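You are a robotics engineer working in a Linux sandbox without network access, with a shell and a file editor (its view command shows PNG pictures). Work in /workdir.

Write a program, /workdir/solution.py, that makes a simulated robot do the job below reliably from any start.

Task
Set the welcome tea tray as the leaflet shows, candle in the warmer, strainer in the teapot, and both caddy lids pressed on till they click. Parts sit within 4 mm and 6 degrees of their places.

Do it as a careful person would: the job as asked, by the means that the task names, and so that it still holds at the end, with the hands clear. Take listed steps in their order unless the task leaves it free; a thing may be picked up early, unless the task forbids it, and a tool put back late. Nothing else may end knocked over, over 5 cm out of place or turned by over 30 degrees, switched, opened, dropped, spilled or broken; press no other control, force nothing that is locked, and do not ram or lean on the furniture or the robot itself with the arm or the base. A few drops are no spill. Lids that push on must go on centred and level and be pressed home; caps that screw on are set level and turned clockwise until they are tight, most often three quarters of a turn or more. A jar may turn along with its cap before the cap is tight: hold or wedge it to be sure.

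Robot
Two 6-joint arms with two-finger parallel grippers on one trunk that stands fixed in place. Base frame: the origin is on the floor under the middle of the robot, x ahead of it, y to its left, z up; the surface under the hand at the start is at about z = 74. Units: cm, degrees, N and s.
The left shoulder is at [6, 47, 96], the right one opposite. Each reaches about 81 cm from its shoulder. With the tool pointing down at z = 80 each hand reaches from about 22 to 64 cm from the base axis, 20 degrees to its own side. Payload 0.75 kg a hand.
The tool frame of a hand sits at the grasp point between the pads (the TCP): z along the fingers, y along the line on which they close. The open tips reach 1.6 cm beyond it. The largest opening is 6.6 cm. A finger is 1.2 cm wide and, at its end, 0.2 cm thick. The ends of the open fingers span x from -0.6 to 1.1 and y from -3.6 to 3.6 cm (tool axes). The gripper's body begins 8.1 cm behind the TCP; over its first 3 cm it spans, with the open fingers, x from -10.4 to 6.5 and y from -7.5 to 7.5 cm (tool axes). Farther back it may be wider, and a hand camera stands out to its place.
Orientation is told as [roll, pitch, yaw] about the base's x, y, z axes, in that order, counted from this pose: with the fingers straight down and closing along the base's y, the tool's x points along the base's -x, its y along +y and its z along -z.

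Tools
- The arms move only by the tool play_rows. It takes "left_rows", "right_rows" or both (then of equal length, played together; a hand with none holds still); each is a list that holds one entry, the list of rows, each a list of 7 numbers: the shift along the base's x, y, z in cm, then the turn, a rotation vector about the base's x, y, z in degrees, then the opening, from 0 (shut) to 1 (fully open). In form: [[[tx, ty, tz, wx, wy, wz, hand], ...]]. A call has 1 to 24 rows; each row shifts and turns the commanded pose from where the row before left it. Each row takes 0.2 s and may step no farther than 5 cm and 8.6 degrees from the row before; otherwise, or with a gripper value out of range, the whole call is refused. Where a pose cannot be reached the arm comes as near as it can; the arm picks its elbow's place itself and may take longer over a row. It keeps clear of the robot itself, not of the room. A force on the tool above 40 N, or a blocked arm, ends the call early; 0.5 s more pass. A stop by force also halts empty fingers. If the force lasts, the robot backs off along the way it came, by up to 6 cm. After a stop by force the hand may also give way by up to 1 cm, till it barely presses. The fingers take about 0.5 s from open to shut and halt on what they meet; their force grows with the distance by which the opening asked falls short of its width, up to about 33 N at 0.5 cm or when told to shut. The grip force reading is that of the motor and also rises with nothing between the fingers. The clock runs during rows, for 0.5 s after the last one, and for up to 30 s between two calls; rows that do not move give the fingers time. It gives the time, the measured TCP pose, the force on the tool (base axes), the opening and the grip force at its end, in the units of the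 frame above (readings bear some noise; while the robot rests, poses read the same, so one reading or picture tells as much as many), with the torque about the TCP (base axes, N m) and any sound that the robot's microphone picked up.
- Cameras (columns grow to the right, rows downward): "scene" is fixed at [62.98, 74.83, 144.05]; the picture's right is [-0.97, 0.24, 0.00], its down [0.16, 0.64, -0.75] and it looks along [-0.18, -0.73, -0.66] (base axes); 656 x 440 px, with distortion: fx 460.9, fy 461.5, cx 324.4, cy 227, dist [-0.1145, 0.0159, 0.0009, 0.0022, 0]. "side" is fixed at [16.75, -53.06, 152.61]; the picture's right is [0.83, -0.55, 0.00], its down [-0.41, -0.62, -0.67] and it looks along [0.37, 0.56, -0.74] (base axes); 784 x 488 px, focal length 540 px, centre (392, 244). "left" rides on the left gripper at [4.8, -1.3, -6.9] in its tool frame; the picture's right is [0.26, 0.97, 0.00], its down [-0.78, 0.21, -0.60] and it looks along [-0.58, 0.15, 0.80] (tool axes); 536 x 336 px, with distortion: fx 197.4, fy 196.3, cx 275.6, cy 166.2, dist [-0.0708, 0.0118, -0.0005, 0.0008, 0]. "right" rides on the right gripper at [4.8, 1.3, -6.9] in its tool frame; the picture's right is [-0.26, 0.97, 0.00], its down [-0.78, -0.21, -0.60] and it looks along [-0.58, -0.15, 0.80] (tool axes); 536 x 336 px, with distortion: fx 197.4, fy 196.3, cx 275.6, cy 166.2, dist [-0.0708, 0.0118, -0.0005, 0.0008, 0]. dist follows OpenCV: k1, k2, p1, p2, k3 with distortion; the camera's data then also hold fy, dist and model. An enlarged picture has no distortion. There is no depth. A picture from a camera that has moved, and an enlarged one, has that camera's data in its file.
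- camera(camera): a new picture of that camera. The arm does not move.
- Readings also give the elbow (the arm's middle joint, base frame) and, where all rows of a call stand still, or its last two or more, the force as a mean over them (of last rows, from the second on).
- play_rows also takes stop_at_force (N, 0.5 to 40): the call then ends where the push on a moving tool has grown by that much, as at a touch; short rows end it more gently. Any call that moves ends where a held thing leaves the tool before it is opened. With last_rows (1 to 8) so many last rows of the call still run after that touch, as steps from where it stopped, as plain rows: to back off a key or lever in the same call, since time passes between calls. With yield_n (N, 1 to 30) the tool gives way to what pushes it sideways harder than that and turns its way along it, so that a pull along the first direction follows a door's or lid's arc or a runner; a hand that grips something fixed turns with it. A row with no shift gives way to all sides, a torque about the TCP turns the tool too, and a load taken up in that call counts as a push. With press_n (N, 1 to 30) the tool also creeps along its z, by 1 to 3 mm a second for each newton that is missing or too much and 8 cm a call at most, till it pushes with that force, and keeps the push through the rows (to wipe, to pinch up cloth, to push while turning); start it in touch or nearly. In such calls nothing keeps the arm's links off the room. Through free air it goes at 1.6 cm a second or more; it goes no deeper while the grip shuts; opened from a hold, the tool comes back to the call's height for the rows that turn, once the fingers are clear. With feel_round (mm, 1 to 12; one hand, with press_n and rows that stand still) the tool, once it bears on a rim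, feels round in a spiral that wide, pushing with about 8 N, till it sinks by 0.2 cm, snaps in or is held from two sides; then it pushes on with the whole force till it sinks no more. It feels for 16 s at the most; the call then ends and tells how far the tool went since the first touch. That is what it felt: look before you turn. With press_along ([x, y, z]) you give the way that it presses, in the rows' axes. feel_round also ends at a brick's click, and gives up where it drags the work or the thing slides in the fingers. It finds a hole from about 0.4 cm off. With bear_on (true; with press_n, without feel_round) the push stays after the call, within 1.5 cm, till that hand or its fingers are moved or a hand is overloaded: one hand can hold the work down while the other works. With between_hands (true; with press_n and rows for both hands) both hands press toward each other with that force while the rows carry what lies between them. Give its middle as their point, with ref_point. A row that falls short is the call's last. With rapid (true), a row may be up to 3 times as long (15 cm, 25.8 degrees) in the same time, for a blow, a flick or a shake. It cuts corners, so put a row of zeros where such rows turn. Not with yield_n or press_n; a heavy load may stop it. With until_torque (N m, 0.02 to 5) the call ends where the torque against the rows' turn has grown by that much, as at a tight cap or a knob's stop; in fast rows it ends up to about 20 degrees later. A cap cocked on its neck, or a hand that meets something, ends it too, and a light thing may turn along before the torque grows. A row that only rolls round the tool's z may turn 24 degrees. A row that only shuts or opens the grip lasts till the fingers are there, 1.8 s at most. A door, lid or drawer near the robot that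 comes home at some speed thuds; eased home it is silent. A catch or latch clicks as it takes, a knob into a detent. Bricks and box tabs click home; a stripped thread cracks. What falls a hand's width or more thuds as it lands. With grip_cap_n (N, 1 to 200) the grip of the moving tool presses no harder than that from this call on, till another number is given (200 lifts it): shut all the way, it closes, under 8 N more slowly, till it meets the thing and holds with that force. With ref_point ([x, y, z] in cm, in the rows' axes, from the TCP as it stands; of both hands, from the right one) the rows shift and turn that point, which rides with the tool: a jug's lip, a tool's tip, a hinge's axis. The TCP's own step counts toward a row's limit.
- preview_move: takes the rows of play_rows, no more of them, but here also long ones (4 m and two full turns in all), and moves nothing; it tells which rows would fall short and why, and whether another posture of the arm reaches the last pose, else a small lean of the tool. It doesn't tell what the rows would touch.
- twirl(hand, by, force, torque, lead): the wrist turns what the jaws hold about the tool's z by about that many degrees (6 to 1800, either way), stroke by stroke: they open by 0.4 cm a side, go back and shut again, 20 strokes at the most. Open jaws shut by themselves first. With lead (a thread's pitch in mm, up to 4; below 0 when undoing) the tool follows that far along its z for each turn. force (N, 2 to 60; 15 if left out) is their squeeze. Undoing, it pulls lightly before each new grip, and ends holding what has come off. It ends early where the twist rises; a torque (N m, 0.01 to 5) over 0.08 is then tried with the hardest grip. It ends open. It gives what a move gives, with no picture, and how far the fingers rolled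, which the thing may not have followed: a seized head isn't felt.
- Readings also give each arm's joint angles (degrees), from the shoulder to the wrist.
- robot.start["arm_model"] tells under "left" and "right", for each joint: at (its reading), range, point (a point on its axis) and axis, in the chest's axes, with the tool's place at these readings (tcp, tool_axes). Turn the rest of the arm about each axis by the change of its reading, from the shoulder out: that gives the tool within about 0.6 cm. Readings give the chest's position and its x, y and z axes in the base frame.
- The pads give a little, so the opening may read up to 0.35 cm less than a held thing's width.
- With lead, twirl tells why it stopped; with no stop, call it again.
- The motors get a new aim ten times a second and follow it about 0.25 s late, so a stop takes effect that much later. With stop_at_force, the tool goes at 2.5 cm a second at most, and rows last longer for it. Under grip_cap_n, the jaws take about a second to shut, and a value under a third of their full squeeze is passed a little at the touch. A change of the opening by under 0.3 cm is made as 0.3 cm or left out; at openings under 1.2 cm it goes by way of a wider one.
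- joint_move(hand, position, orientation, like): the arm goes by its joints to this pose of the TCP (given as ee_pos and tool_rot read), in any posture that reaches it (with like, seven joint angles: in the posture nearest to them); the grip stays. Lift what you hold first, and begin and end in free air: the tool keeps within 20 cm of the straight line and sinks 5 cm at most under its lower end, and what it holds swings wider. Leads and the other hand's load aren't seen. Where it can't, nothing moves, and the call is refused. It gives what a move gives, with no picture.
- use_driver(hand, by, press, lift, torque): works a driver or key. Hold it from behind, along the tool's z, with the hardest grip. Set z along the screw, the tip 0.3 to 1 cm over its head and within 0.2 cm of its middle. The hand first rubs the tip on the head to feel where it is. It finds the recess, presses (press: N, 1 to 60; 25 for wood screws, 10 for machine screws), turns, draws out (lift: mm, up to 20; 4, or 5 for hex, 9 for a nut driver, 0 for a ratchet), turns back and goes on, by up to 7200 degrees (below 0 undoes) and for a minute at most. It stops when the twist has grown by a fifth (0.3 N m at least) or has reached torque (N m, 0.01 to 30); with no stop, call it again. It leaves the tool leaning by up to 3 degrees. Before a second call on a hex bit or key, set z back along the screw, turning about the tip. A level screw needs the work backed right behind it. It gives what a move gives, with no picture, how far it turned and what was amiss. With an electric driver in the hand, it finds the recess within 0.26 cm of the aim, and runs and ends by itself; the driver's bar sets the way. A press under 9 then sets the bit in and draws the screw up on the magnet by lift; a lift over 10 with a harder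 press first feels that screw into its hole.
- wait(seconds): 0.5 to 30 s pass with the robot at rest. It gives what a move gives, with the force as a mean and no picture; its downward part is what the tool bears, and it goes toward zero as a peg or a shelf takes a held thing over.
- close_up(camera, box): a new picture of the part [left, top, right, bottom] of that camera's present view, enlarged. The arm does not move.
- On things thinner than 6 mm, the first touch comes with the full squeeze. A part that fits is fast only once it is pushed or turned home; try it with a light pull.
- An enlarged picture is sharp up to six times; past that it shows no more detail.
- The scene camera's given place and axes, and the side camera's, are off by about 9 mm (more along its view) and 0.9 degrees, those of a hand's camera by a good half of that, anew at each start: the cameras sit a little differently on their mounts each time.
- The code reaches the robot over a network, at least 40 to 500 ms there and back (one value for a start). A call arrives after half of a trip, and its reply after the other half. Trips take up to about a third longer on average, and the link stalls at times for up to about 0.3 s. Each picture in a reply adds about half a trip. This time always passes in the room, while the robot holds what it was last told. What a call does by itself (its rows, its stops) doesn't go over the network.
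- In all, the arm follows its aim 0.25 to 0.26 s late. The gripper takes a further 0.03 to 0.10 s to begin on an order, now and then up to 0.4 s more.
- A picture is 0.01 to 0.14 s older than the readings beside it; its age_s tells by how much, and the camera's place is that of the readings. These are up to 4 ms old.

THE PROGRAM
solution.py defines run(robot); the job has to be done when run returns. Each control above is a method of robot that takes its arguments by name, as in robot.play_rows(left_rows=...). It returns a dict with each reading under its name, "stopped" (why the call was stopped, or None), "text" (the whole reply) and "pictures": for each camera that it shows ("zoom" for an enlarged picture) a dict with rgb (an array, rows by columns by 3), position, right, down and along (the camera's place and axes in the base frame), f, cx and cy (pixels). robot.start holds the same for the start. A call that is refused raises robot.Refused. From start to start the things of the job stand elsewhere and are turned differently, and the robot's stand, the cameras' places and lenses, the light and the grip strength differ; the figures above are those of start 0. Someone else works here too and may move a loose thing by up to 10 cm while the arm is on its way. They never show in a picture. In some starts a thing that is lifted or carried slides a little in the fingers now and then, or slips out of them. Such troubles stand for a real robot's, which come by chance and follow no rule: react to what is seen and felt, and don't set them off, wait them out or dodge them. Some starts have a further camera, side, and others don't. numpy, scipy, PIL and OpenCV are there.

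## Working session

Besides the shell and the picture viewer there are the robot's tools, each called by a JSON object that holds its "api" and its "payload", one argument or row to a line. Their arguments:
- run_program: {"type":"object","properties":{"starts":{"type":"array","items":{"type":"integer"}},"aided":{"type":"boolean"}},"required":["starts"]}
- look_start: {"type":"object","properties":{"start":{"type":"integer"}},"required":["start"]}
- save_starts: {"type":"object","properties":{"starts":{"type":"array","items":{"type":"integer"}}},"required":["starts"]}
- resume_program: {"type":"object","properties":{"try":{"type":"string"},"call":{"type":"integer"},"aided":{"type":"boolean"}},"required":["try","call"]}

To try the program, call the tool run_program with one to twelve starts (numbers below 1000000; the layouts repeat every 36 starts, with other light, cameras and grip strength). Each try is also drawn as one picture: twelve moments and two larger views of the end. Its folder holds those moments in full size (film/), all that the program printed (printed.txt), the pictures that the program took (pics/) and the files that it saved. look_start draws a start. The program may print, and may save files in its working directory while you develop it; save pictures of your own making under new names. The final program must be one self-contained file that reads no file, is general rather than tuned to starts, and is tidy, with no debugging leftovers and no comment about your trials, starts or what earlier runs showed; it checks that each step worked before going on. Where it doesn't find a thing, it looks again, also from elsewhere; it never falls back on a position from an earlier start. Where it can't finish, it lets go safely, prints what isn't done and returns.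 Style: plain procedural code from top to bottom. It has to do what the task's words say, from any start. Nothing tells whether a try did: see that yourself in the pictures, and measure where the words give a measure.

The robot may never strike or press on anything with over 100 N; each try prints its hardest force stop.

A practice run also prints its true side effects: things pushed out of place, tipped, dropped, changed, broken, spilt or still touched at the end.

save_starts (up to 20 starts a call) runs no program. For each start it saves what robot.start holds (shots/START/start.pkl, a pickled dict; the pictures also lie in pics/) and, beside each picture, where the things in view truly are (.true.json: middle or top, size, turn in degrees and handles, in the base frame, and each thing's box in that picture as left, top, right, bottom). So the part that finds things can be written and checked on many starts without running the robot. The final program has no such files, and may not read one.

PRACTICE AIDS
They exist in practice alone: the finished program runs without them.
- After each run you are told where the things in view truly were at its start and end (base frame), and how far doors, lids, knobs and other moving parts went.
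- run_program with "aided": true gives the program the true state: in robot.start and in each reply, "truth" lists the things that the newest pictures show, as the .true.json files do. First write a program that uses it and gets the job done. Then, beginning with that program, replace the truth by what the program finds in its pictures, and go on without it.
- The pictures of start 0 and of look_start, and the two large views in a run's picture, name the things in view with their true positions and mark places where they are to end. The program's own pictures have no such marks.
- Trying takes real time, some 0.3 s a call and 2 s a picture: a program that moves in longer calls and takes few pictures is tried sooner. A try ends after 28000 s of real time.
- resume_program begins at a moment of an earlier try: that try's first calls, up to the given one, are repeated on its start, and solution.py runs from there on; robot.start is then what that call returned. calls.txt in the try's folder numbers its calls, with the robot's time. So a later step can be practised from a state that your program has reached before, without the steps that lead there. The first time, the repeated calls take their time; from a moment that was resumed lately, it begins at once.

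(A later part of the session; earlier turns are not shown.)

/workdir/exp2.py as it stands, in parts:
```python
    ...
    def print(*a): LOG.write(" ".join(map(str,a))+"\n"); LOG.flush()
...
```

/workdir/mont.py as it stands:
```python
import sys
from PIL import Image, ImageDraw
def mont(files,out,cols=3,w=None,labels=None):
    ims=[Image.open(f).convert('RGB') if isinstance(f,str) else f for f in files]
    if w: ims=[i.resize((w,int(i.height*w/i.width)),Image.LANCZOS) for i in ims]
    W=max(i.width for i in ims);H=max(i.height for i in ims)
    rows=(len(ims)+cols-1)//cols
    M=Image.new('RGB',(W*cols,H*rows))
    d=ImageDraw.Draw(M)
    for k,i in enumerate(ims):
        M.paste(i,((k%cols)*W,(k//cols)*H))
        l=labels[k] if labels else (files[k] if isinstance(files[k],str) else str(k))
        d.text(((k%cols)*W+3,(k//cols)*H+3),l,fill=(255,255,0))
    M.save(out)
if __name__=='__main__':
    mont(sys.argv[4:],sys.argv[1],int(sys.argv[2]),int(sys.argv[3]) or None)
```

```bash
cd /workdir && sed -n 1380,1860p solution.py
```

```text
            ends = (np.reshape(places, (-1, 1, 4, 4)) @ turns).reshape(-1, 4, 4) @ slanted
            tools = ends @ inverse(thing["grip"])
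            level = abs(tools[:, 2, 1]) < abs(tools[:, 2, 1]).min() + 0.06
            costs = abs(slant) + hold_costs(thing["hand"], tools[level], release_width(thing), rise + 0.5,
                                            standing(*riders(thing)), margin=-0.2)
            best = (costs.min(), ends[level][costs.argmin()]) if costs.min() < best[0] else best
    return best[1]


def hardest_place(T):
    """What it costs to get at the worst place in the leaflet's order, with the tray at the pose T."""
    filled, worst = [{"kind": "tray", "pose": T}], 0.0
    for step in STEPS:
        ends = [{"kind": KINDS[place], "pose": T @ seat_pose(place)} for place in step]
        for place, end in zip(step, ends):
            tools = end["pose"] @ grip_poses(end["kind"])[:, ::2 - (place == "candle")]
            costs = [hold_costs(hand, tools, release_width(end), SEATS[place][2] + 0.5, filled, [end])
                     for hand in HANDS]
            worst = max(worst, np.min(costs))
            if worst > 1.5 * TIGHT:
                return np.inf
        filled += ends
    return worst


def swept_by_tray(end):
    """Points on the tray's sides on its way to this pose."""
    start, corners = THINGS["tray"]["pose"], np.array([(1, 1), (-1, 1), (-1, -1), (1, -1), (1, 1)]) * TRAY_HALF
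    sides = [along(np.r_[a, z], np.r_[b, z], 0.7) for a, b in zip(corners, corners[1:]) for z in (0.4, 1.2, TRAY_TOP)]
    step = difference(end, start)
    return np.vstack([apply(nudged(start, step * share), np.vstack(sides)) for share in (0.3, 0.65, 1)])


def in_the_way(points, gap):
    """The loose things that come so near to these points."""
    return [thing for thing in standing()
            if is_loose(thing) and distance(thing["kind"], apply(inverse(thing["pose"]), points)).min() < gap]


def tray_slides(lengths):
    """Poses so far from the tray's first one, toward the robot, to which it can slide; the easiest first."""
    options = []
    for shift in {tuple(rot("z", bearing) @ (length, 0, 0)) for length in lengths for bearing in range(90, 271, 30)}:
        for turn in range(-24, 25, 8):
            end = nudged(WORLD["tray home"], np.r_[shift, 0, 0, turn])
            points, step = swept_by_tray(end), difference(end, THINGS["tray"]["pose"])
            effort, hindering = np.linalg.norm(step[:3]) + abs(step[5]) / 3, in_the_way(points, 0.8)
            free = room(points[points[:, 2] > TABLE + 2], []).min() > 0.5
            if effort > 1 and free and not any(thing.get("stuck") for thing in hindering):
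                options.append((effort + 3 * len(hindering), end))
    return [end for _, end in sorted(options, key=lambda option: option[0])]


def plan_tray():
    """A pose close to the tray's first one from which all places can be filled in order. None if it is to stay."""
    T, home = THINGS["tray"]["pose"], WORLD["tray home"]
    best = (hardest_place(T), home if np.linalg.norm((T - home)[:3, 3]) > 4.8 else None)
    if best[0] < TIGHT:
        return None
    for lengths in ((0, 2.2, 4.0), (6.5, 9.0)):
        for end in tray_slides(lengths):
            cost = hardest_place(end)
            if cost < 0.6 * TIGHT:
                return end
            best = (cost + 3, end) if cost + 3 < best[0] else best
        if np.isfinite(best[0]):
            break
    return best[1]


def plan_pinch(end):
    """The hand and the grip on the rim with which the tray slides to this pose with little twisting."""
    tray, (x, y) = THINGS["tray"], np.subtract(TRAY_HALF, TRAY_RIM / 2)
    places = np.array([upright(u, v, 0) for u in np.linspace(-12, 12, 7) for v in (-y, y)]
                      + [upright(u, v, 0, 90) for u in (-x, x) for v in np.linspace(-7.5, 7.5, 5)])
    grips = places[:, None, None] @ grip_poses("tray")[0, :, ::len(AZIMUTHS) // 2]
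    step = difference(inverse(tray["pose"]) @ end, np.eye(4))
    slide = unit(np.r_[step[:2], 12 * np.radians(step[5])])
    twists = abs(12 * slide[2] - np.cross(places[:, :3, 3], slide * (1, 1, 0))[:, 2])
    costs = np.array([sum(hold_costs(hand, T @ grips, GRIPS["tray"].opening, 2.0, standing(tray), [dict(tray, pose=T)])
                          for T in (tray["pose"], end)) + twists[:, None, None] / 3
                      + (TILTS[:grips.shape[1], None] / 20) ** 2 for hand in HANDS])
    best = np.unravel_index(costs.argmin(), costs.shape)
    if not np.isfinite(costs[best]):
        raise Trouble("no hand gets at the tray")
    return HANDS[best[0]], grips[best[1:]]


def carried_points(hand):
    """Points on the fingers, and round what they hold, in the tool's frame."""
    points = [finger_points(max(ARMS[hand]["width"], ARMS[hand]["opening"] * OPEN), 1.2)]
    thing = held_thing()
    if thing and thing["hand"] == hand:
        radius, height = extent(thing["kind"])
        rings = [(0, 0, radius / 2), (0, 0, radius), (0, height, radius)]
        if thing["kind"] == "teapot":
            rings = [(0, z, r) for r, z in section("teapot")[1:11:2]] + [(x, z - r, r) for x, z, r in sum(TUBES, [])]
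        points += [apply(thing["grip"], circle(x, 0, z, r, 1.2)[0]) for x, z, r in rings]
    return np.vstack(points)


def clear_levels(hand, tools, ends):
    """How high each pose on these ways has to be raised to pass over everything; less is asked near the ends."""
    points, things = carried_points(hand), standing()
    to_end = np.min([np.linalg.norm((tools - true_tool(hand, q))[..., :2, 3], axis=-1) for q in ends], 0)
    margin = np.minimum(1.0 + 0.3 * to_end, 2.2) if held_thing() else 2.4
    lift, step = np.full(tools.shape[:-2], 31.5), 16.0
    for _ in range(6):
        T = true_tool(hand, with_bent_elbow(hand, raised(tools, lift - step), ends)).reshape(-1, 4, 4)
        gaps = np.minimum(room(apply(T, points), things, 2.5).min(1), body_room(hand, T, things))
        lift, step = lift - step * (gaps.reshape(lift.shape) > margin), step / 2
    return np.where(lift > 0, tools[..., 2, 3] + lift, 0)


def way_over(hand, goal):
    """Up, across and down to the goal. What is held goes round tall things if it can, so as to stay low."""
    ends, start = [ARMS[hand]["q"], within_reach(hand, goal)], true_tool(hand)
    count = int((abs(ends[1] - ends[0]) * (1, 1, 0.6, 0.3, 0.4, 0.2)).max() / 1.5) + 4
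    tools = true_tool(hand, np.linspace(*ends, count))[None]
    if held_thing():
        low = raised(tools, min(start[2, 3], goal[2, 3]) - tools[..., 2, 3])
        bulges = np.outer([0, 0.15, -0.15, 0.3, -0.3, 0.45, -0.45], np.sin(np.linspace(0, np.pi, count)))
        tools = np.concatenate([tools, shifted(low, bulges[..., None] * np.cross(UP, (goal - start)[:3, 3]))])
    levels = clear_levels(hand, tools, ends)
    levels[:, [0, -1]] = np.maximum(levels[:, [0, -1]], (start[2, 3], goal[2, 3]))
    apart = abs(np.subtract.outer(np.arange(count), np.arange(count)))
    slack = np.where(np.isin(np.arange(count), (0, count - 1)), 0, 2)
    levels = (levels[:, None] - (apart - slack).clip(0) * (1.3 if held_thing() else 0.8)).max(2)
    tools = raised(tools, (levels - tools[..., 2, 3]).clip(0))
    ways = with_bent_elbow(hand, tools, ends)
    places = true_tool(hand, ways)[..., :3, 3]
    heights = places[:, 1:, 2] - min(start[2, 3], goal[2, 3]) + 3
    costs = (np.linalg.norm(np.diff(places, axis=1), axis=2) * heights).sum(1)
    over_table = places[..., 0].min(1) > min(places[0, :, 0].min() - 0.5, WORLD["front"] + 4)
    good = over_table & (abs(np.diff(ways, axis=1)).max((1, 2)) < 16)
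    best = np.where(good | (np.arange(len(ways)) == 0), costs, np.inf).argmin()
    lifts = tools[best, [0, -1], 2, 3] - (start[2, 3], goal[2, 3])
    up, down = (with_bent_elbow(hand, raised(T, np.linspace(0, lift, int(abs(lift) / 1.5) + 2)), ends)
                for T, lift in zip((start, goal), lifts))
    return [*up[1:], *ways[best, 1:-1], *down[::-1]]


# ------------------------------------------------------------------ the first look round

# Where a hand looks from: bearing from its shoulder toward the middle, distance, height, tilt, turn.
PARKED = (0, 32, 102, -10, 0)
LOOKOUTS = [(16, 58, 98, 10, 30), (28, 60, 98, 15, -30), (44, 58, 98, 10, 10), (46, 40, 102, -15, -30),
            (30, 42, 100, -10, 50), (20, 33, 100, -15, 0)]
LAPS = [(0, 0, 0, 0, 0), (-6, -2, -1, 0, -25), (5, -4, -1, -5, 20)]


def lookout(hand, bearing, reach, height, tilt, turn):
    place = SHOULDER[hand] + rot("z", SIDE[hand] * bearing) @ (reach, 0, height - SHOULDER[hand][2])
    return tool_pose(place, SIDE[hand] * (bearing + turn), tilt)


def travel(robot, hand, goal, pace=1.0):
    """Takes a hand over all things to the goal, with the other hand out of its way."""
    for other in HANDS:
        if other != hand and not ARMS[other]["parked"]:
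            park(robot, other)
    ARMS[hand]["parked"] = False
    if ARMS[hand]["astray"]:
        move(robot, hand, with_bent_elbow(hand, raised(true_tool(hand), np.arange(1, 5.0)), [ARMS[hand]["q"]]), 0.5)
        go_by_joints(robot, hand, arm_poses(hand, ARMS[hand]["aim"])[1])
    move(robot, hand, way_over(hand, goal), pace)


def open_on_the_way(robot, hand, width=OPEN):
    """Sets the opening for the coming moves. First the hand rises, if the fingers have no room for it."""
    lifts = np.arange(0, 12.0)
    gaps = room(apply(raised(true_tool(hand), lifts), finger_points(width, 1.2)), standing()).min(1)
    if width > ARMS[hand]["width"] + 0.3 and gaps[0] < 1.0 < gaps.max():
        rise_by(robot, hand, lifts[np.argmax(gaps > 1.0)])
    ARMS[hand]["opening"] = width / OPEN


def park(robot, hand):
    open_on_the_way(robot, hand)
    move(robot, hand, way_over(hand, lookout(hand, *PARKED)))
    ARMS[hand]["parked"] = True


def walk_round(robot, lap):
    """Takes a picture from each lookout of both hands; each lap from other sides. The arms begin and end parked."""
    views = []
    for hand in HANDS:
        for numbers in np.vstack([np.add(LOOKOUTS, LAPS[lap % len(LAPS)]), PARKED]):
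            move(robot, hand, [joint_angles(hand, lookout(hand, *numbers))])
            views.append(take_view(robot, hand))
    return views


def start_up(robot):
    for store in (THINGS, WORLD, SOUNDS):
        store.clear()
    WORLD["doubt"] = np.eye(24 + 6 * len(KINDS))
    for hand in HANDS:
        ARMS[hand] = {"errors": np.zeros(12), "opening": 1.0, "parked": True}
    for hand in HANDS:
        go_by_joints(robot, hand, lookout(hand, *PARKED))


def calibrate(views):
    """Finds the tray and, from how it shows in the views, the errors of both arms. False if it does not show."""
    for hand in HANDS:
        own = [view for view in views if view["hand"] == hand]
        if not calibrate_mount(hand, own):
            return False
        learn_table_colour(hand, [prepare(view) for view in own])
    spotted = sorted(((spot_tray(view), view) for view in views), key=lambda pair: -pair[0][0])
    T = spotted[0][0][1]
    for tries in (4000, 1000):
        tray = put_on_map("tray", T, 2.0 if tries > 1000 else 0.5)
        for hand in HANDS:
            forget(hand, np.diag(np.r_[OFFSETS, SLACK] ** 2))
        good = {view["hand"] for (score, _), view in spotted if score > 0.25 and agreement(observe(view, tries)) > 0.5}
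        T = tray["pose"]
    return len(good) == len(HANDS)


def map_things(views):
    """Finds the things that are not on the map yet, and refines everything with them."""
    for _ in range(2):
        missing = [name for name in KINDS if name not in THINGS]
        if missing:
            for name, guess in spot_things(views, missing).items():
                put_on_map(name, guess["pose"])
            for view in views:
                observe(view)
    map_clutter(views)


def survey(robot):
    """Calibrates the arms and maps the table, with more laps if something does not show."""
    views = []
    for lap in range(len(LAPS)):
        new = walk_round(robot, lap)
        views += new
        if "clutter" in WORLD or calibrate(views):
            for view in new:
                prepare(view)
            map_things(views)
            WORLD["tray home"] = THINGS["tray"]["pose"]
            if len(THINGS) == len(KINDS):
                break
    return "clutter" in WORLD


# ------------------------------------------------------------------ keeping track of things

# A fit that finds this share of a thing's edges leaves no doubt.
PLAIN = 0.66


def look(robot, hand):
    """Takes a picture into the filter. What does not show where the map has it counts as lost."""
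    view = prepare(take_view(robot, hand))
    view["found"] = observe(view)
    view["pose"] = camera_pose(view)
    for name, (share, count) in view["found"].items():
        if share < 0.2 and count >= 40 and (name == "tray" or not things_on(THINGS[name])):
            THINGS[name]["lost"] = True
    return view


def doubt_of(thing, sideways, upward, tilt):
    return spread(sideways, upward, tilt, 6 if thing["kind"] in ("teapot", "tray") or fallen(thing["pose"]) else 0.01)


def try_pose(views, thing, T, doubt, tries=0):
    """The pose near T that fits the views best, and the share of the thing's edges that show there."""
    kept, thing["pose"] = thing["pose"], T
    share = refit(views, thing, doubt, tries)
    T, thing["pose"] = thing["pose"], kept
    return share, T


def is_hidden(view, thing):
    return len(outline(view, thing, [other for other in standing() if not other["lost"]])[0]) < 30


def locate(robot, hand, thing):
    """Makes sure that the thing is where the map has it, and corrects small shifts."""
    view = look(robot, hand)
    if is_hidden(view, thing):
        return
    doubt = doubt_of(thing, 0.5, 0.3, 5) if thing["askew"] else doubt_of(thing, 0.5, 0.02, 0.1)
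    share, T = try_pose([view], thing, thing["pose"], doubt, 600)
    step = difference(T, thing["pose"])
    thing["lost"] = share < 0.4
    if thing["lost"]:
        raise Trouble(f"the {thing['name']} is not where it was")
    if np.linalg.norm(step[:3]) > 0.2 or np.linalg.norm(step[3:]) > 2:
        thing["pose"] = T
        forget(thing["name"], doubt / 6)
        observe(view)


def look_in_hand(robot, thing):
    """Finds how the held thing sits in the fingers."""
    view = look(robot, thing["hand"])
    tool = true_tool(thing["hand"], view["q"])
    T, R = tool @ thing["grip"], tool[:3, :3]
    J = np.block([[R, np.radians(np.cross(R.T, T[:3, 3] - apply(tool, PAD)).T)], [np.zeros((3, 3)), R]])
    share, seen = try_pose([view], thing, T, J @ np.diag(np.square([0.2, 0.06, 0.2, 2.5, 4, 2.5])) @ J.T, 400)
    for swing, enough in ((0, 0.6), (25, 0.5), (-25, 0.5)):
        if share < enough:
            swung = tool @ pose(rot("y", swing), PAD - rot("y", swing) @ PAD) @ thing["grip"]
            wide = try_pose([view], thing, swung, J @ np.diag(np.square([0.5, 0.1, 0.5, 5, 14, 7])) @ J.T, 3000)
            share, seen = wide if wide[0] > share + 0.05 else (share, seen)
    if share >= 0.4:
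        thing.update(grip=inverse(tool) @ seen, pose=seen)
    elif thing["stalls"] < 3 and not is_hidden(view, thing):
        raise Trouble(f"the {thing['name']} does not show in the hand")


def foot_height(thing, T, end):
    """How far the highest point of the thing's foot is over where it would be at the end."""
    return T[2, 3] - end[2, 3] + section(thing["kind"])[1, 0] * np.sin(np.radians(lean(T)))


def sits_right(thing, T, place):
    step = difference(T, place_of(place))
    turned = thing["kind"] == "teapot" and abs(step[5]) > 3.5
    down = abs(step[2]) < 0.3 and foot_height(thing, T, place_of(place)) < 0.45
    return np.hypot(*step[:2]) < 0.35 and down and not turned and not fallen(T)


def enter(thing, T, level):
    """Puts a thing on the map as it was seen, with what rides on it, and notes whether it is in its place."""
    seat = thing["seat"]
    if seat and sits_right(thing, T, seat):
        T = pose(levelled(T)[:3, :3], (*T[:2, 3], place_of(seat)[2, 3] - CLICK * thing["clicked"]))
        put_on_map(thing["name"], T, 0.07, 0.02, 0.1, SEATS[seat][0])
    else:
        thing.update(seat=None, clicked=False)
        put_on_map(thing["name"], T, 0.3, *((0.01, 0.05) if level else (0.25, 3.0)), beside="tray")
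    for rider in riders(thing):
        enter(rider, place_of(rider["seat"]), True)


def viewpoints(hand, point, height=27.0):
    """Poses from which the hand's camera looks down on a point of the table, from three sides."""
    for turn in (0, 35, -35):
        tilts = np.arange(-20, 41, 10.0)
        tools = tool_pose(np.zeros(3), heading(point - SHOULDER[hand]) + turn, tilts)
        cameras = tools @ ARMS[hand]["mount"]
        tools[:, :3, 3] = (*point[:2], TABLE) + height * cameras[:, :3, 2] / cameras[:, 2:3, 2] - cameras[:, :3, 3]
        costs = np.where(tools[:, 0, 3] > STAND[0], hold_costs(hand, tools, OPEN, 1.0, standing()) + tilts / 8, np.inf)
        if np.isfinite(costs.min()):
            yield tools[costs.argmin()]


def hand_for(point):
    """The hand that holds something, else the one that is nearer to the point."""
    if held_thing():
        return held_thing()["hand"]
    return min(HANDS, key=lambda hand: np.linalg.norm(point - SHOULDER[hand]) + 10 * ARMS[hand]["parked"])


def look_down(robot, point, height):
    """Looks at a point from above with the nearer hand. None if no pose for it is free."""
    hand = hand_for(point)
    open_on_the_way(robot, hand)
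    T = next(viewpoints(hand, point, height), None)
    if T is None:
        return None
    travel(robot, hand, T)
    return look(robot, hand)


def off_centre(robot, top):
    """Looks down on the stack. Gives the level step from the place in the leaflet to the thing at its top."""
    tray = THINGS["tray"]
    for place in ("teapot", "strainer", "lid"):
        if seated_in(place):
            loosen(seated_in(place), 0.15)
    view = look_down(robot, apply(tray["pose"], np.array([RECESSES["warmer"][0], 0, 0])), 33.0)
    if view is None or tray["lost"] or top["lost"]:
        return np.zeros(3)
    miss = (top["pose"] - tray["pose"] @ seat_pose(top["seat"]))[:3, 3] * (1, 1, 0)
    return miss


def best_views(views, guess, thing):
    """The three views that show the most of a thing, were it where the guess has it."""
    return sorted(views, key=lambda view: -len(outline(view, guess, standing(thing), 8.0)[0]))[:3]


def best_fit(views, thing, guesses):
    """The pose near one of these that fits the views best: its score, the pose, and whether it rests on a level."""
    best = (0.0, None, True)
    for guess in guesses:
        T, seen = guess["pose"], best_views(views, guess, thing)
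        stays = guess is thing and thing["seat"] is not None
        if stays or abs(T[2, 3] - at_rest(guess)[2, 3]) < 0.1:
            share, level = try_pose(seen, thing, T, doubt_of(guess, 0.1 if stays else 0.4, 0.02, 0.1), 500)
            best = max(best, (share + 0.15 * stays, level, True), key=lambda fit: fit[0])
        share, askew = try_pose(seen, thing, T, doubt_of(guess, 0.6, 0.5, 9), 1500)
        sunk = (at_rest(dict(guess, pose=askew)) - askew)[2, 3] > 0.5
        best = max(best, (share - 0.08 - 0.1 * sunk, askew, False), key=lambda fit: fit[0])
    return best


def on_its_head(views, cap, T):
    """The pose of a caddy's lid that stands near T hollow side up, else None. So it shows one edge more."""
    seen = best_views(views, dict(cap, pose=T), cap)
    T = upright(*T[:2, 3], TABLE + TRAY_DECK * (T[2, 3] > TABLE + 1.1))
    doubt, flip = spread(0.4, 0.02, 0.1, 0.01), pose(rot("y", 180), UP * extent("cap")[1])
    (share, _), (other, flipped) = (try_pose(seen, cap, each, doubt, 500) for each in (T, T @ flip))
    return flipped if other > max(0.95 * share, 0.5) else None


def likely_places(views, thing, area):
    """Guesses at a lost thing: where it was, where its circles show and, after a drop, on what it was bound for."""
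    name, poses = thing["name"], []
    spotted = [spot_things(views, [name], area, floor).get(name) for floor in (TABLE, TABLE + TRAY_DECK)]
    if thing["dropped"] and thing["goal"] not in RECESSES and not seated_in(thing["goal"]):
        poses.append(place_of(thing["goal"]))
    if name == "teapot":
        poses = [teapot_turn(views, T) for T in poses + [thing["pose"]]]
    perched = [dict(thing, pose=T) for T in poses if colour_match(views, dict(thing, pose=T)) > 0.2]
    return [thing] + [guess for guess in spotted if guess] + perched


def recognise(views, thing, area, enough):
    """Looks for a lost thing, standing, askew or fallen over. True if it shows."""
    kind = thing["kind"]
    score, T, level = best_fit(views, thing, likely_places(views, thing, area))
    if score < PLAIN and kind in LEANS:
        lying = best_fit(views, thing, spot_fallen(views, thing, area))
        score, T, level = lying if lying[0] > score + 0.05 else (score, T, level)
    if score < enough:
        return False
    flipped = on_its_head(views, thing, T) if kind == "cap" and thing["dropped"] and not fallen(T) else None
    if flipped is not None:
        T, level = flipped, True
    seat = thing["seat"]
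    enter(thing, T, level)
    if seat and not thing["seat"] and SEATS[seat][0] != "tray":
        THINGS[SEATS[seat][0]]["lost"] = True
    return True


def recognise_tray(view):
    """Looks for the tray, with all that sits on it, round where it was. True if it shows."""
    tray, kept = THINGS["tray"], THINGS["tray"]["pose"]
    group = [tray] + [thing for thing in standing() if thing["seat"] and not thing["lost"]]
    on_tray, best = [inverse(kept) @ thing["pose"] for thing in group], (0.5, kept)
    spotted = spot_tray(view)[1]
    if spotted[:, 0] @ kept[:, 0] < 0:
        spotted = spotted @ upright(0, 0, 0, 180)
    for T, doubts in ((kept, [0.5]), (spotted, [2.0, 0.6]), (kept, [5.0, 2.0, 0.6])):
        for sideways in doubts + [0.2]:
            for thing, local in zip(group, on_tray):
                thing["pose"] = T @ local
            search(view, tray, group, list(THINGS.values()), spread(sideways, 0.01, 0.01, 3 * sideways), 4000)
            T = tray["pose"]
        best = max(best, try_pose([view], tray, T, spread(0.3, 0.02, 0.05, 1.0)), key=lambda fit: fit[0])
        if best[0] > 0.64:
            break
    for thing, local in zip(group, on_tray):
        thing["pose"] = best[1] @ local
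        if best[1] is not kept:
            put_on_map(thing["name"], thing["pose"], 0.2 if thing is tray else 0.07, beside="tray")
    return best[1] is not kept


def find_again(robot, thing):
    """Looks for a lost thing from three sides, then over the whole table. False if it does not show."""
    point, views = thing["pose"][:3, 3], []
    hand = hand_for(point)
    table = np.maximum(AREA, (WORLD["front"] - 2, -np.inf))
    area = np.clip(point[:2] + [(-16, -16), (16, 16)], *table)
    if not held_thing():
        open_on_the_way(robot, hand)
    lookouts = list(viewpoints(hand, point, 33.0 if held_thing() else 27.0))
    for T in lookouts:
        travel(robot, hand, T)
        views.append(look(robot, hand))
```

```bash
cd /workdir && sed -n 1860,2346p solution.py
```

```text
        views.append(look(robot, hand))
        enough = 0.54 if T is lookouts[-1] else PLAIN
        if recognise_tray(views[-1]) if thing["kind"] == "tray" else recognise(views, thing, area, enough):
            observe(views[-1])
            return True
    if thing["kind"] == "tray":
        raise Trouble("the tray does not show")
    for lap in range(2):
        park(robot, hand)
        for view in walk_round(robot, lap):
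            observe(prepare(view))
            views.append(dict(view, pose=camera_pose(view)))
        if recognise(views, thing, table, 0.5):
            return True
    print(f"The {thing['name']} does not show any more.")
    thing["seat"] = None
    return False


# ------------------------------------------------------------------ taking, setting down and pressing

def grasp(robot, thing, hand, grip, rule, from_above=True):
    """Shuts the fingers on a thing, coming from above or along the fingers. Gives the thing's pose in the tool."""
    back = UP if from_above else -(thing["pose"] @ grip)[:3, 2]
    open_on_the_way(robot, hand, rule.opening)
    T = levelled(thing["pose"]) if from_above else thing["pose"]
    travel(robot, hand, shifted(T @ grip, (rule.depth + 2.5) * back))
    locate(robot, hand, thing)
    aside = min((rule.opening - rule.width) / 2.8, 0.22)
    steer(robot, hand, shifted(thing["pose"] @ grip, (rule.depth + 0.5) * back), PAD, 0.7 * aside, 0.35, 6)
    steer(robot, hand, thing["pose"] @ grip, PAD, 0.25, 0.25, 2)
    locate(robot, hand, thing)
    miss = steer(robot, hand, thing["pose"] @ grip, PAD, 0.22, 0.17, 3)
    if np.linalg.norm(miss) > 0.6 or miss[2] > 0.7 * rule.depth:
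        raise Trouble(f"the hand does not get at the {thing['name']}")
    held = inverse(true_tool(hand)) @ thing["pose"]
    SOUNDS.clear()
    set_fingers(robot, hand, 0, rule.squeeze)
    if not max(rule.width - 0.65, 0.06) < ARMS[hand]["width"] < rule.width + (0.4 if from_above else 0.6):
        set_fingers(robot, hand, rule.opening)
        thing["lost"] = True
        raise Trouble(f"the grip on the {thing['name']} failed")
    # The fingers centre the thing between them as they shut.
    held[1, 3] = inverse(grip)[1, 3] + (held[1, :3] - inverse(grip)[1, :3]) @ -apply(grip, PAD)
    return held


def take_hold(robot, leg):
    thing, hand = leg["thing"], leg["hand"]
    held = grasp(robot, thing, hand, leg["grip"], leg["rule"], leg["from above"])
    width = ARMS[hand]["width"]
    rule = leg["rule"]._replace(width=max(width, leg["rule"].width))
    thing.update(grip=held, held=True, hand=hand, rule=rule, width=width, seat=None, centred=False,
                 origin=thing["pose"][:3, 3], goal=leg["place"], spot=leg["spot"], stalls=0)
    for rider in riders(thing):
        rider["lost"] = True


def take(robot, leg):
    """Takes a thing and lifts it clear of its seat."""
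    seat = leg["thing"]["seat"]
    take_hold(robot, leg)
    rise_by(robot, leg["hand"], (SEATS[seat][2] if seat else 0.0) + 2.0, 0.4)


def slide_tray(robot, end, hand, grip):
    """Pinches the tray's rim and slides the tray over the table to this pose."""
    tray, arm = THINGS["tray"], ARMS[hand]
    held = grasp(robot, tray, hand, grip, GRIPS["tray"])
    tray["lost"] = True
    way = straight_way(hand, true_tool(hand), end @ inverse(held))
    move(robot, hand, way, 0.25, free=False)
    for _ in range(2):
        aim_through(robot, hand, [np.minimum(arm["aim"] + 0.8 * (way[-1] - arm["q"]).clip(-2, 2), HIGHEST)], 0.25)
    aim_through(robot, hand, [arm["q"] - arm["sag"]], 0.5)
    T = true_tool(hand) @ held
    tray["pose"] = upright(*T[:2, 3], yaw=heading(T[:, 0]))
    set_fingers(robot, hand, GRIPS["tray"].opening)
    rise_by(robot, hand, 3.0)


def destination(thing):
    """Where the held thing goes: the name of its place, or None for a spot on the table, and its pose there."""
    goal, any_turn = thing["goal"], thing["kind"] != "teapot"
    if thing["spot"] is not None and thing["stalls"] < 2:
        end = plan_end(thing, [thing["spot"]], 0.0, any_turn)
        if end is not None:
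            return None, end
    elif thing["spot"] is None and thing["stalls"] < 3:
        end = plan_end(thing, [place_of(goal)], SEATS[goal][2], any_turn)
        if end is not None:
            return goal, end
    spots = free_spots(thing)
    lying = [resting(thing["kind"], spot[:3, 3], slant, np.arange(0, 360, 20.0))
             for slant in LEANS.get(thing["kind"], ())[:1] for spot in spots]
    for ends in (spots, lying):
        end = plan_end(thing, ends, 0.0, True) if ends else None
        if end is not None:
            return None, end
    raise Trouble(f"there is no room for the {thing['name']}")


def lower(robot, thing, end, rise, aside):
    """Brings the foot of the held thing over its end, and lowers it till it is down or bears on the rim."""
    hand, foot = thing["hand"], thing["grip"][:3, 3]
    end = nudged(end, np.r_[aside, 0, 0, 0, 0])
    goal = end @ inverse(thing["grip"])
    for _ in range(4):
        miss = difference(true_tool(hand) @ thing["grip"], end)
        aligned = np.hypot(*miss[:2]) < (0.08 if rise else 0.3) and np.linalg.norm(miss[3:]) < 2.4
        if miss[2] < rise - 0.3 or aligned and miss[2] < rise + 1.0:
            break
        move(robot, hand, way_to(hand, raised(goal, rise + 0.45), foot), 0.5)
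    for height in ([rise - 0.9] if rise > 1 else []) + [-0.15, -0.45]:
        move(robot, hand, way_to(hand, raised(goal, height), foot), 0.3, free=False)
        left = apply(true_tool(hand), foot) - end[:3, 3]
        if left[2] < 0.15 or rise and left[2] > rise - 0.15:
            break


def is_down(thing, end, rise):
    """Whether the whole foot of the held thing is below the rim or, where there is none, on the table."""
    step, highest = difference(thing["pose"], end), foot_height(thing, thing["pose"], end)
    return step[2] < 0.35 and highest < rise - 0.1 and np.hypot(*step[:2]) < 0.4 if rise else step[2] < 0.9


def has_turned(thing, grip):
    """Whether the held thing has swung in the fingers, so that the hand needs room elsewhere."""
    return lean(inverse(grip) @ thing["grip"]) > 7


def let_go(robot, thing, place):
    """Opens the fingers, rises, and looks at the thing. Unless it plainly stands as it should, it counts as lost."""
    hand, tool, rule = thing["hand"], true_tool(thing["hand"]), thing["rule"]
    T, others = tool @ thing["grip"], standing(*riders(thing))
    widths = [width for width in np.linspace(rule.opening, release_width(thing), 5)
              if room(apply(tool, finger_points(width)), others).min() > 0.15]
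    set_fingers(robot, hand, max(widths + [release_width(thing)]))
    thing.update(pose=T, held=False, lost=True, seat=place)
    if abs(apply(inverse(tool) @ true_tool(hand), PAD)[1]) > 0.2:
        steer(robot, hand, tool, PAD, 0.2, 0.5, 2)
    move(robot, hand, straight_way(hand, true_tool(hand), raised(tool, rule.depth + 2.5)), 0.5)
    view = look(robot, hand)
    rest = pose(levelled(T)[:3, :3], place_of(place)[:3, 3]) if place else at_rest(thing)
    share, level = try_pose([view], thing, rest, doubt_of(thing, 0.1 if place else 0.3, 0.05, 0.4), 300)
    other, askew = try_pose([view], thing, T, doubt_of(thing, 0.3, 0.3, 5), 1500)
    T = level if share > other - 0.12 else askew
    if max(share, other) > 0.4 and (not place or sits_right(thing, T, place)):
        enter(thing, T, T is level)
        observe(view)


def set_down(robot, thing):
    """Carries the held thing to its destination and sets it down. It stays in the hand if that needs a new plan."""
    hand, planned = thing["hand"], thing["grip"]
    place, end = destination(thing)
    rise, turn = (SEATS[place][2], inverse(place_of(place)) @ end) if place else (0.0, None)
    travel(robot, hand, raised(end, rise + 2.0) @ inverse(thing["grip"]), 0.8)
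    look_in_hand(robot, thing)
    if place and THINGS["tray"]["lost"] or has_turned(thing, planned):
        return
    if place:
        end = place_of(place) @ turn
        steer(robot, hand, raised(end, rise + 0.8) @ inverse(thing["grip"]), thing["grip"][:3, 3], 0.2, 0.3, 1)
        look_in_hand(robot, thing)
    # A foot that bears on a rim slides away from the shoulder, so it is aimed a little short.
    inward = unit((SHOULDER[hand] - end[:3, 3])[:2])
    for attempt in range(3):
        if has_turned(thing, planned):
            break
        end = place_of(place) @ turn if place else end
        scatter = 0.1 * thing["stalls"] ** 0.5 * rot("z", 120 * attempt + 60 * thing["stalls"])[:2, :2]
        lower(robot, thing, end, rise, 0.04 * inward + scatter @ inward)
        look_in_hand(robot, thing)
        if is_down(thing, place_of(place) if place else end, rise):
            let_go(robot, thing, place)
            return
        rise_by(robot, hand, max(end[2, 3] + rise + 0.6 - thing["pose"][2, 3], 0.4))
    thing["stalls"] += 1


def shift_in_seat(robot, leg, step):
    """Takes the weight of a seated thing and shifts it by a small level step, within the play of its seat."""
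    thing, hand = leg["thing"], leg["hand"]
    take_hold(robot, leg)
    foot = thing["grip"][:3, 3]
    goal = shifted(true_tool(hand), thing["origin"] + step + 0.2 * UP - apply(true_tool(hand), foot))
    steer(robot, hand, goal, foot, 0.08, 0.15, 4)
    let_go(robot, thing, leg["place"])


def heard_click():
    return any(word in sound for sound in SOUNDS for word in ("snap", "click"))


def press_home(robot, cap):
    """Presses on the middle of a caddy's lid with the shut fingertips, harder and harder, till it clicks."""
    R = grip_poses("cap")[..., :3, :3]
    tools = pose(R, apply(cap["pose"], UP * extent("cap")[1]) - R @ TIP)
    costs = np.array([hold_costs(hand, tools, 0.0, 2.5, standing(cap, THINGS[SEATS[cap["seat"]][0]]))
                      + (TILTS[:, None] / 25) ** 2 + ARMS[hand]["parked"]
                      + 3 * (readings_for(hand, tools)[..., 1] - HIGHEST[1] + 7).clip(0) for hand in HANDS])
    best = np.unravel_index(costs.argmin(), costs.shape)
    hand, turned = HANDS[best[0]], R[best[1:]]
    if not np.isfinite(costs[best]):
        raise Trouble(f"no hand gets at the {cap['name']}")
    travel(robot, hand, raised(tools[best[1:]], 2.5))
    locate(robot, hand, cap)
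    set_fingers(robot, hand, 0, 10)
    goal = pose(turned, apply(cap["pose"], UP * extent("cap")[1]) - turned @ TIP)
    steer(robot, hand, raised(goal, 0.5), TIP, 0.2, 0.3, 3)
    move(robot, hand, way_to(hand, raised(goal, -0.25), TIP), 0.3, free=False)
    aim, q = ARMS[hand]["aim"], ARMS[hand]["q"]
    for force in PUSHES:
        aim_through(robot, hand, [np.minimum(aim + push_offsets(hand, q, TIP, force), HIGHEST)], 0.3)
        drift = apply(true_tool(hand), TIP) - apply(goal, TIP)
        if heard_click() or np.hypot(*drift[:2]) > 1.1:
            break
    aim_through(robot, hand, [aim], 0.5)
    rise_by(robot, hand, 3.0)


def recover(robot):
    """After trouble: notes whether a held thing is gone, and lifts the hands off the work."""
    take_readings(robot.wait(seconds=0.5))
    thing = held_thing()
    if thing:
        hand = thing["hand"]
        thing["stalls"] += 1
        if ARMS[hand]["width"] < max(thing["width"] - 0.8, 0.06):
            T = true_tool(hand) @ thing["grip"]
            # The arm stops late, so the thing lies some way back.
            back = (thing["origin"] - T[:3, 3])[:2]
            place = T[:2, 3] + unit(back) * min(np.linalg.norm(back), 9.0)
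            thing.update(pose=upright(*place, yaw=heading(T[:, 0])), held=False, lost=True, dropped=True)
            ARMS[hand]["opening"] = thing["rule"].opening / OPEN
    for hand in HANDS:
        if room(apply(true_tool(hand), carried_points(hand)), standing()).min() < 1.5:
            rise_by(robot, hand, 4.0)


# ------------------------------------------------------------------ the job

MOST_TRIES = 8
# How far from its place in the leaflet the top of the stack may be left.
OFF_CENTRE = {"strainer": 0.23, "lid": 0.29}


def open_places():
    return [place for step in STEPS for place in step if not seated_in(place)]


def fitting(place):
    """The loose things that belong in this place."""
    twins = KINDS[place] in ("cap", "cup", "milk")
    return [thing for thing in standing() if not thing["seat"]
            and (thing["kind"] == KINDS[place] if twins else thing["name"] == place)]


def ready(place):
    """Whether all is done that has to be done before this place is filled."""
    support = SEATS[place][0]
    return support == "tray" or bool(seated_in(support)) and (place != "ring" or bool(seated_in("candle")))


def leg_for(thing, place, detour=False):
    plan = plan_turn(thing) if fallen(thing["pose"]) else plan_leg(thing, place_of(place), SEATS[place][2], detour)
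    return dict(plan, thing=thing, place=place)


def leg_aside(thing):
    """A leg that takes a thing, or first what lies on it, to a free spot."""
    above = [other for other in things_on(thing) if not any(other is rider for rider in riders(thing))]
    return leg_aside(above[0]) if above else leg_for(thing, thing["name"], True)


def cheapest_leg(place):
    """The best next leg toward filling this place: with what belongs there, or with what lies in the way."""
    radius, height = extent(KINDS[place]) if place != "teapot" else section("teapot").max(0)
    shaft = np.vstack([circle(0, 0, z, r, 0.7)[0] for r in (radius, radius / 2) for z in np.arange(0, height + 3)])
    for other in in_the_way(apply(place_of(place), shaft), 0.2):
        if other["name"] != SEATS[place][0] and not any(other is thing for thing in fitting(place)):
            return leg_aside(other)
    legs = [leg_aside(thing) if len(things_on(thing)) > len(riders(thing)) else leg_for(thing, place)
            for thing in fitting(place)]
    return min(legs, key=lambda leg: leg["cost"], default={"cost": np.inf})


def access(thing, T, width):
    return min(grip_costs(hand, thing, T, width, 2.0).min() for hand in HANDS)


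def prospects(things, places):
    """How hard it is to get at these things where they stand, and at these places."""
    costs = [access(thing, levelled(thing["pose"]), GRIPS[thing["kind"]].opening) for thing in things]
    return costs + [access(fitting(place)[0], place_of(place), release_width(fitting(place)[0])) for place in places]


def look_ahead(leg, tries):
    """The leg that has to come first because this one would shut off a thing or a place; else this leg."""
    thing, end = leg["thing"], place_of(leg["place"])
    step = next(step for step in STEPS if leg["place"] in step)
    things = [other for other in standing(thing)
              if is_loose(other) and not fallen(other["pose"]) and np.linalg.norm((other["pose"] - end)[:2, 3]) < 28]
    places = [place for place in open_places() if place != leg["place"] and fitting(place)
              and place not in ("ring", "teapot", "strainer", "lid")]
    before = prospects(things, places)
    kept, thing["pose"] = thing["pose"], end
    after = prospects(things, places)
    thing["pose"] = kept
    for item, now, then in zip(things + places, before, after):
        first = None
        if isinstance(item, dict):
            if then > max(TIGHT, now + 4) and tries["aside", item["name"]] < 4:
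                tries["aside", item["name"]] += 1
                first = leg_aside(item)
        elif then > (now + 0.7 if item in step else max(1.6 * TIGHT, now + 6)):
            first = cheapest_leg(item if ready(item) or item == "candle" else SEATS[item][0])
        if first and np.isfinite(first["cost"]):
            return first
    return leg


def make_way(place):
    """A leg that takes a loose thing aside, if that lets a hand at what belongs in this place."""
    for thing in fitting(place):
        for other in standing(thing):
            if is_loose(other) and np.linalg.norm((other["pose"] - thing["pose"])[:2, 3]) < 22:
                other["held"] = True
                helps = np.isfinite(leg_for(thing, place)["cost"])
                other["held"] = False
                if helps and np.isfinite(leg_aside(other)["cost"]):
                    return leg_aside(other)
    return {"cost": np.inf}


def reach_out(place):
    """A leg that fetches what belongs in this place with a hold from the side, which reaches a little farther."""
    legs = [dict(plan_turn(thing), thing=thing, place=place) for thing in fitting(place)
            if np.isinf(prospects([thing], [])[0])]
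    return min(legs, key=lambda leg: leg["cost"], default={"cost": np.inf})


def next_leg(tries):
    """The next thing to carry, in the leaflet's order. None if nothing more can be done."""
    for place in open_places():
        if place == "warmer" and tries["candle"] and not seated_in("candle"):
            place = "candle"
        elif not ready(place):
            continue
        if tries[place] < MOST_TRIES:
            for planner in (cheapest_leg, make_way, reach_out):
                leg = planner(place)
                if np.isfinite(leg["cost"]):
                    break
            if place == "candle" and seated_in("warmer") and (tries[place] >= 4 or not np.isfinite(leg["cost"])):
                # The candle does not go in with the warmer on the tray: the warmer comes off for it.
                tries[place] += 1
                leg = leg_aside(THINGS["warmer"])
            elif np.isfinite(leg["cost"]) and leg["spot"] is None:
                leg = look_ahead(leg, tries)
            if np.isfinite(leg["cost"]):
                tries[leg["place"]] += 1
                return leg
    return None


def settle_tray(robot, tries):
    """The leaflet's first step: brings the empty tray within reach, if it is not. False if nothing is to be done."""
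    end = plan_tray() if tries["tray"] < 12 and not things_on(THINGS["tray"]) else None
    if end is None:
        return False
    tries["tray"] += 1
    WORLD["tray goal"] = end
    hindering = in_the_way(swept_by_tray(end), 0.8)
    legs = [leg for leg in map(leg_aside, hindering) if np.isfinite(leg["cost"])]
    if not hindering:
        tries["tray"] += 1
        slide_tray(robot, end, *plan_pinch(end))
    elif legs:
        take(robot, min(legs, key=lambda leg: leg["cost"]))
    else:
        for thing in hindering:
            thing["stuck"] = True
    return True


def centre_stack(robot, top):
    """The play of the seats adds up in the stack: shifts its top back toward the leaflet's place, if need be."""
    miss = off_centre(robot, top)
    top["centred"] = np.linalg.norm(miss) < OFF_CENTRE[top["seat"]]
    if not top["centred"]:
        leg = leg_for(top, top["seat"])
        if np.isfinite(leg["cost"]):
            shift_in_seat(robot, leg, -miss)


def inspect(robot):
    """Looks at both ends of the tray once more. False if something is in doubt."""
    look_down(robot, apply(THINGS["tray"]["pose"], np.array([7.0, 0, 0])), 27.0)
    view, teapot = look_down(robot, apply(THINGS["tray"]["pose"], np.array([-8.0, 0, 0])), 33.0), seated_in("teapot")
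    if view and teapot:
        share, T = try_pose([view], teapot, teapot["pose"], doubt_of(teapot, 0.1, 0.02, 0.1), 500)
        teapot["lost"] |= share > 0.5 and not sits_right(teapot, T, "teapot")
    return not any(thing["lost"] for thing in THINGS.values())


def advance(robot, tries):
    """Does the next thing that is called for. False when there is none."""
    held = held_thing()
    lost = [thing for thing in THINGS.values() if thing["lost"] and (thing["kind"] == "tray" or not held)]
    caps = [thing for thing in THINGS.values() if thing["kind"] == "cap" and thing["seat"] and not thing["clicked"]
            and tries["press", thing["name"]] < 4]
    top = seated_in("lid") or seated_in("strainer")
    if lost:
        return find_again(robot, max(lost, key=lambda thing: (thing["kind"] == "tray", thing["dropped"])))
    if held:
        set_down(robot, held)
    elif top and not top["centred"] and tries["centre", top["name"]] < 3:
        tries["centre", top["name"]] += 1
        centre_stack(robot, top)
    elif caps and heard_click():
        caps[0]["clicked"] = True
        enter(caps[0], caps[0]["pose"], True)
        SOUNDS.clear()
    elif caps:
        tries["press", caps[0]["name"]] += 1
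        press_home(robot, caps[0])
    elif not settle_tray(robot, tries):
        leg = next_leg(tries)
        if leg is None:
            tries["inspect"] += 1
            return tries["inspect"] < 4 and not inspect(robot)
        take(robot, leg)
    return True


def finish(robot):
    """Puts down what is still in the hand, takes the hands away and tells what is not done."""
    thing = held_thing()
    if thing:
        thing.update(spot=None, stalls=3)
        end = destination(thing)[1]
        travel(robot, thing["hand"], raised(end, 2.0) @ inverse(thing["grip"]), 0.8)
        lower(robot, thing, end, 0.0, np.zeros(2))
        let_go(robot, thing, None)
    for hand in HANDS:
        if not ARMS[hand]["parked"]:
            park(robot, hand)


def begin(robot):
    """Takes the first look round, anew if an arm is stopped on its way. False if the tray is not found."""
    for _ in range(3):
        try:
            start_up(robot)
            return survey(robot)
        except (Trouble, robot.Refused) as trouble:
            print(trouble)
    return False


def run(robot):
    if not begin(robot):
        print("Nothing is done: the tray was not found.")
        return
    tries, troubled = collections.Counter(), False
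    while tries["steps"] < 200 and tries["troubles"] < 16:
        tries["steps"] += 1
        try:
            if troubled:
                troubled = False
                recover(robot)
            elif not advance(robot, tries) or held_thing() and held_thing()["stalls"] > 6:
                break
        except (Trouble, robot.Refused) as trouble:
            print(trouble)
            tries["troubles"] += 1
            troubled = True
    try:
        finish(robot)
    except (Trouble, robot.Refused) as trouble:
        print(trouble)
    undone = [f"{place} in its place" for place in open_places()]
    undone += [f"{name} clicked" for name, thing in THINGS.items() if thing["kind"] == "cap" and not thing["clicked"]]
    print("Not done: " + ", ".join(undone) if undone else "The tray is set.")
```

```bash
cd /workdir && sed -n 250,280p runs/027_start466/calls.txt | tr '\n' ';'; echo; python3 - <<'E'
import glob,re
from mont import mont
calls=[l.split() for l in open('runs/027_start466/calls.txt')]
cams=[int(c[0]) for c in calls if c[-1]=='camera']
pics=sorted(p for p in glob.glob('runs/027_start466/pics/*.png') if not p.split('/')[-1].startswith('000'))
print(len(cams),len(pics))
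sel=[(c,p) for c,p in zip(cams,pics) if 245<c<290]
print(sel)
mont([p for c,p in sel][:6],'pics/m466.png',3,None,['call %d'%c for c,p in sel][:6])
E
```

```text
250 399.0 s play_rows;251 400.6 s play_rows;252 402.3 s play_rows;253 403.7 s play_rows;254 403.9 s camera;255 405.3 s play_rows;256 407.4 s play_rows;257 407.5 s camera;258 410.1 s play_rows;259 410.3 s camera;260 415.5 s play_rows;261 417.3 s play_rows;262 418.9 s play_rows;263 420.4 s play_rows;264 422.0 s play_rows;265 424.1 s play_rows;266 426.0 s play_rows;267 427.9 s play_rows;268 429.4 s play_rows;269 430.5 s wait;270 432.6 s play_rows;271 435.3 s play_rows;272 436.1 s joint_move;273 440.4 s play_rows;274 440.6 s camera;275 442.4 s play_rows;276 444.1 s play_rows;277 444.2 s camera;278 446.7 s play_rows;279 448.6 s play_rows;280 453.1 s play_rows;
114 114
[(246, 'runs/027_start466/pics/282_right.png'), (254, 'runs/027_start466/pics/291_right.png'), (257, 'runs/027_start466/pics/294_right.png'), (259, 'runs/027_start466/pics/296_right.png'), (274, 'runs/027_start466/pics/312_right.png'), (277, 'runs/027_start466/pics/316_right.png'), (281, 'runs/027_start466/pics/320_right.png'), (283, 'runs/027_start466/pics/322_right.png')]
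```

View /workdir/pics/m466.png

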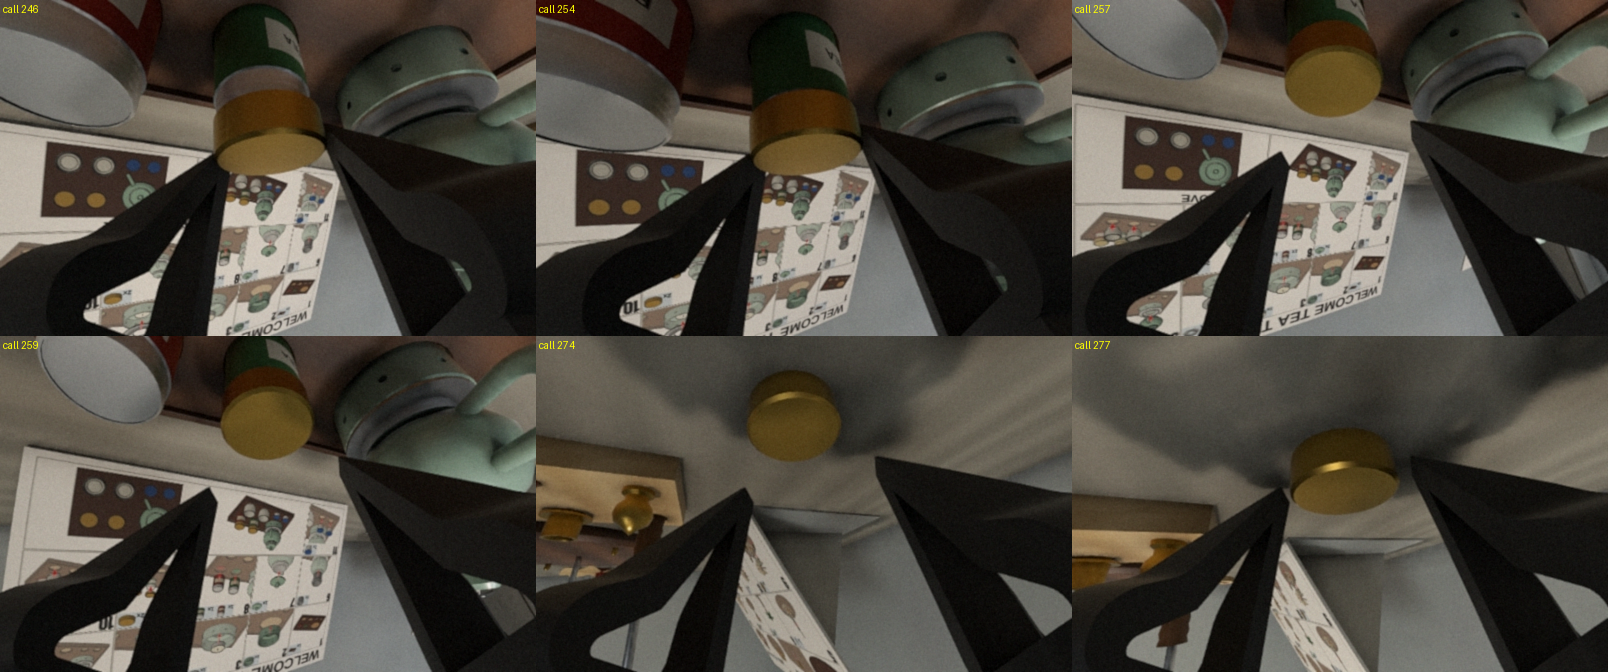

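```bash
cd /workdir && grep -n -B3 -A4 'miss = (top\["pose"\]' src/i_looks.py
```

```text
136-    view = look_down(robot, apply(tray["pose"], np.array([RECESSES["warmer"][0], 0, 0])), 33.0)
137-    if view is None or tray["lost"] or top["lost"]:
138-        return np.zeros(3)
139:    miss = (top["pose"] - tray["pose"] @ seat_pose(top["seat"]))[:3, 3] * (1, 1, 0)
140-    note("   top view", miss, view["found"].get("tray"), view["found"].get(top["name"]))  #D
141-    return miss
142-
143-
```

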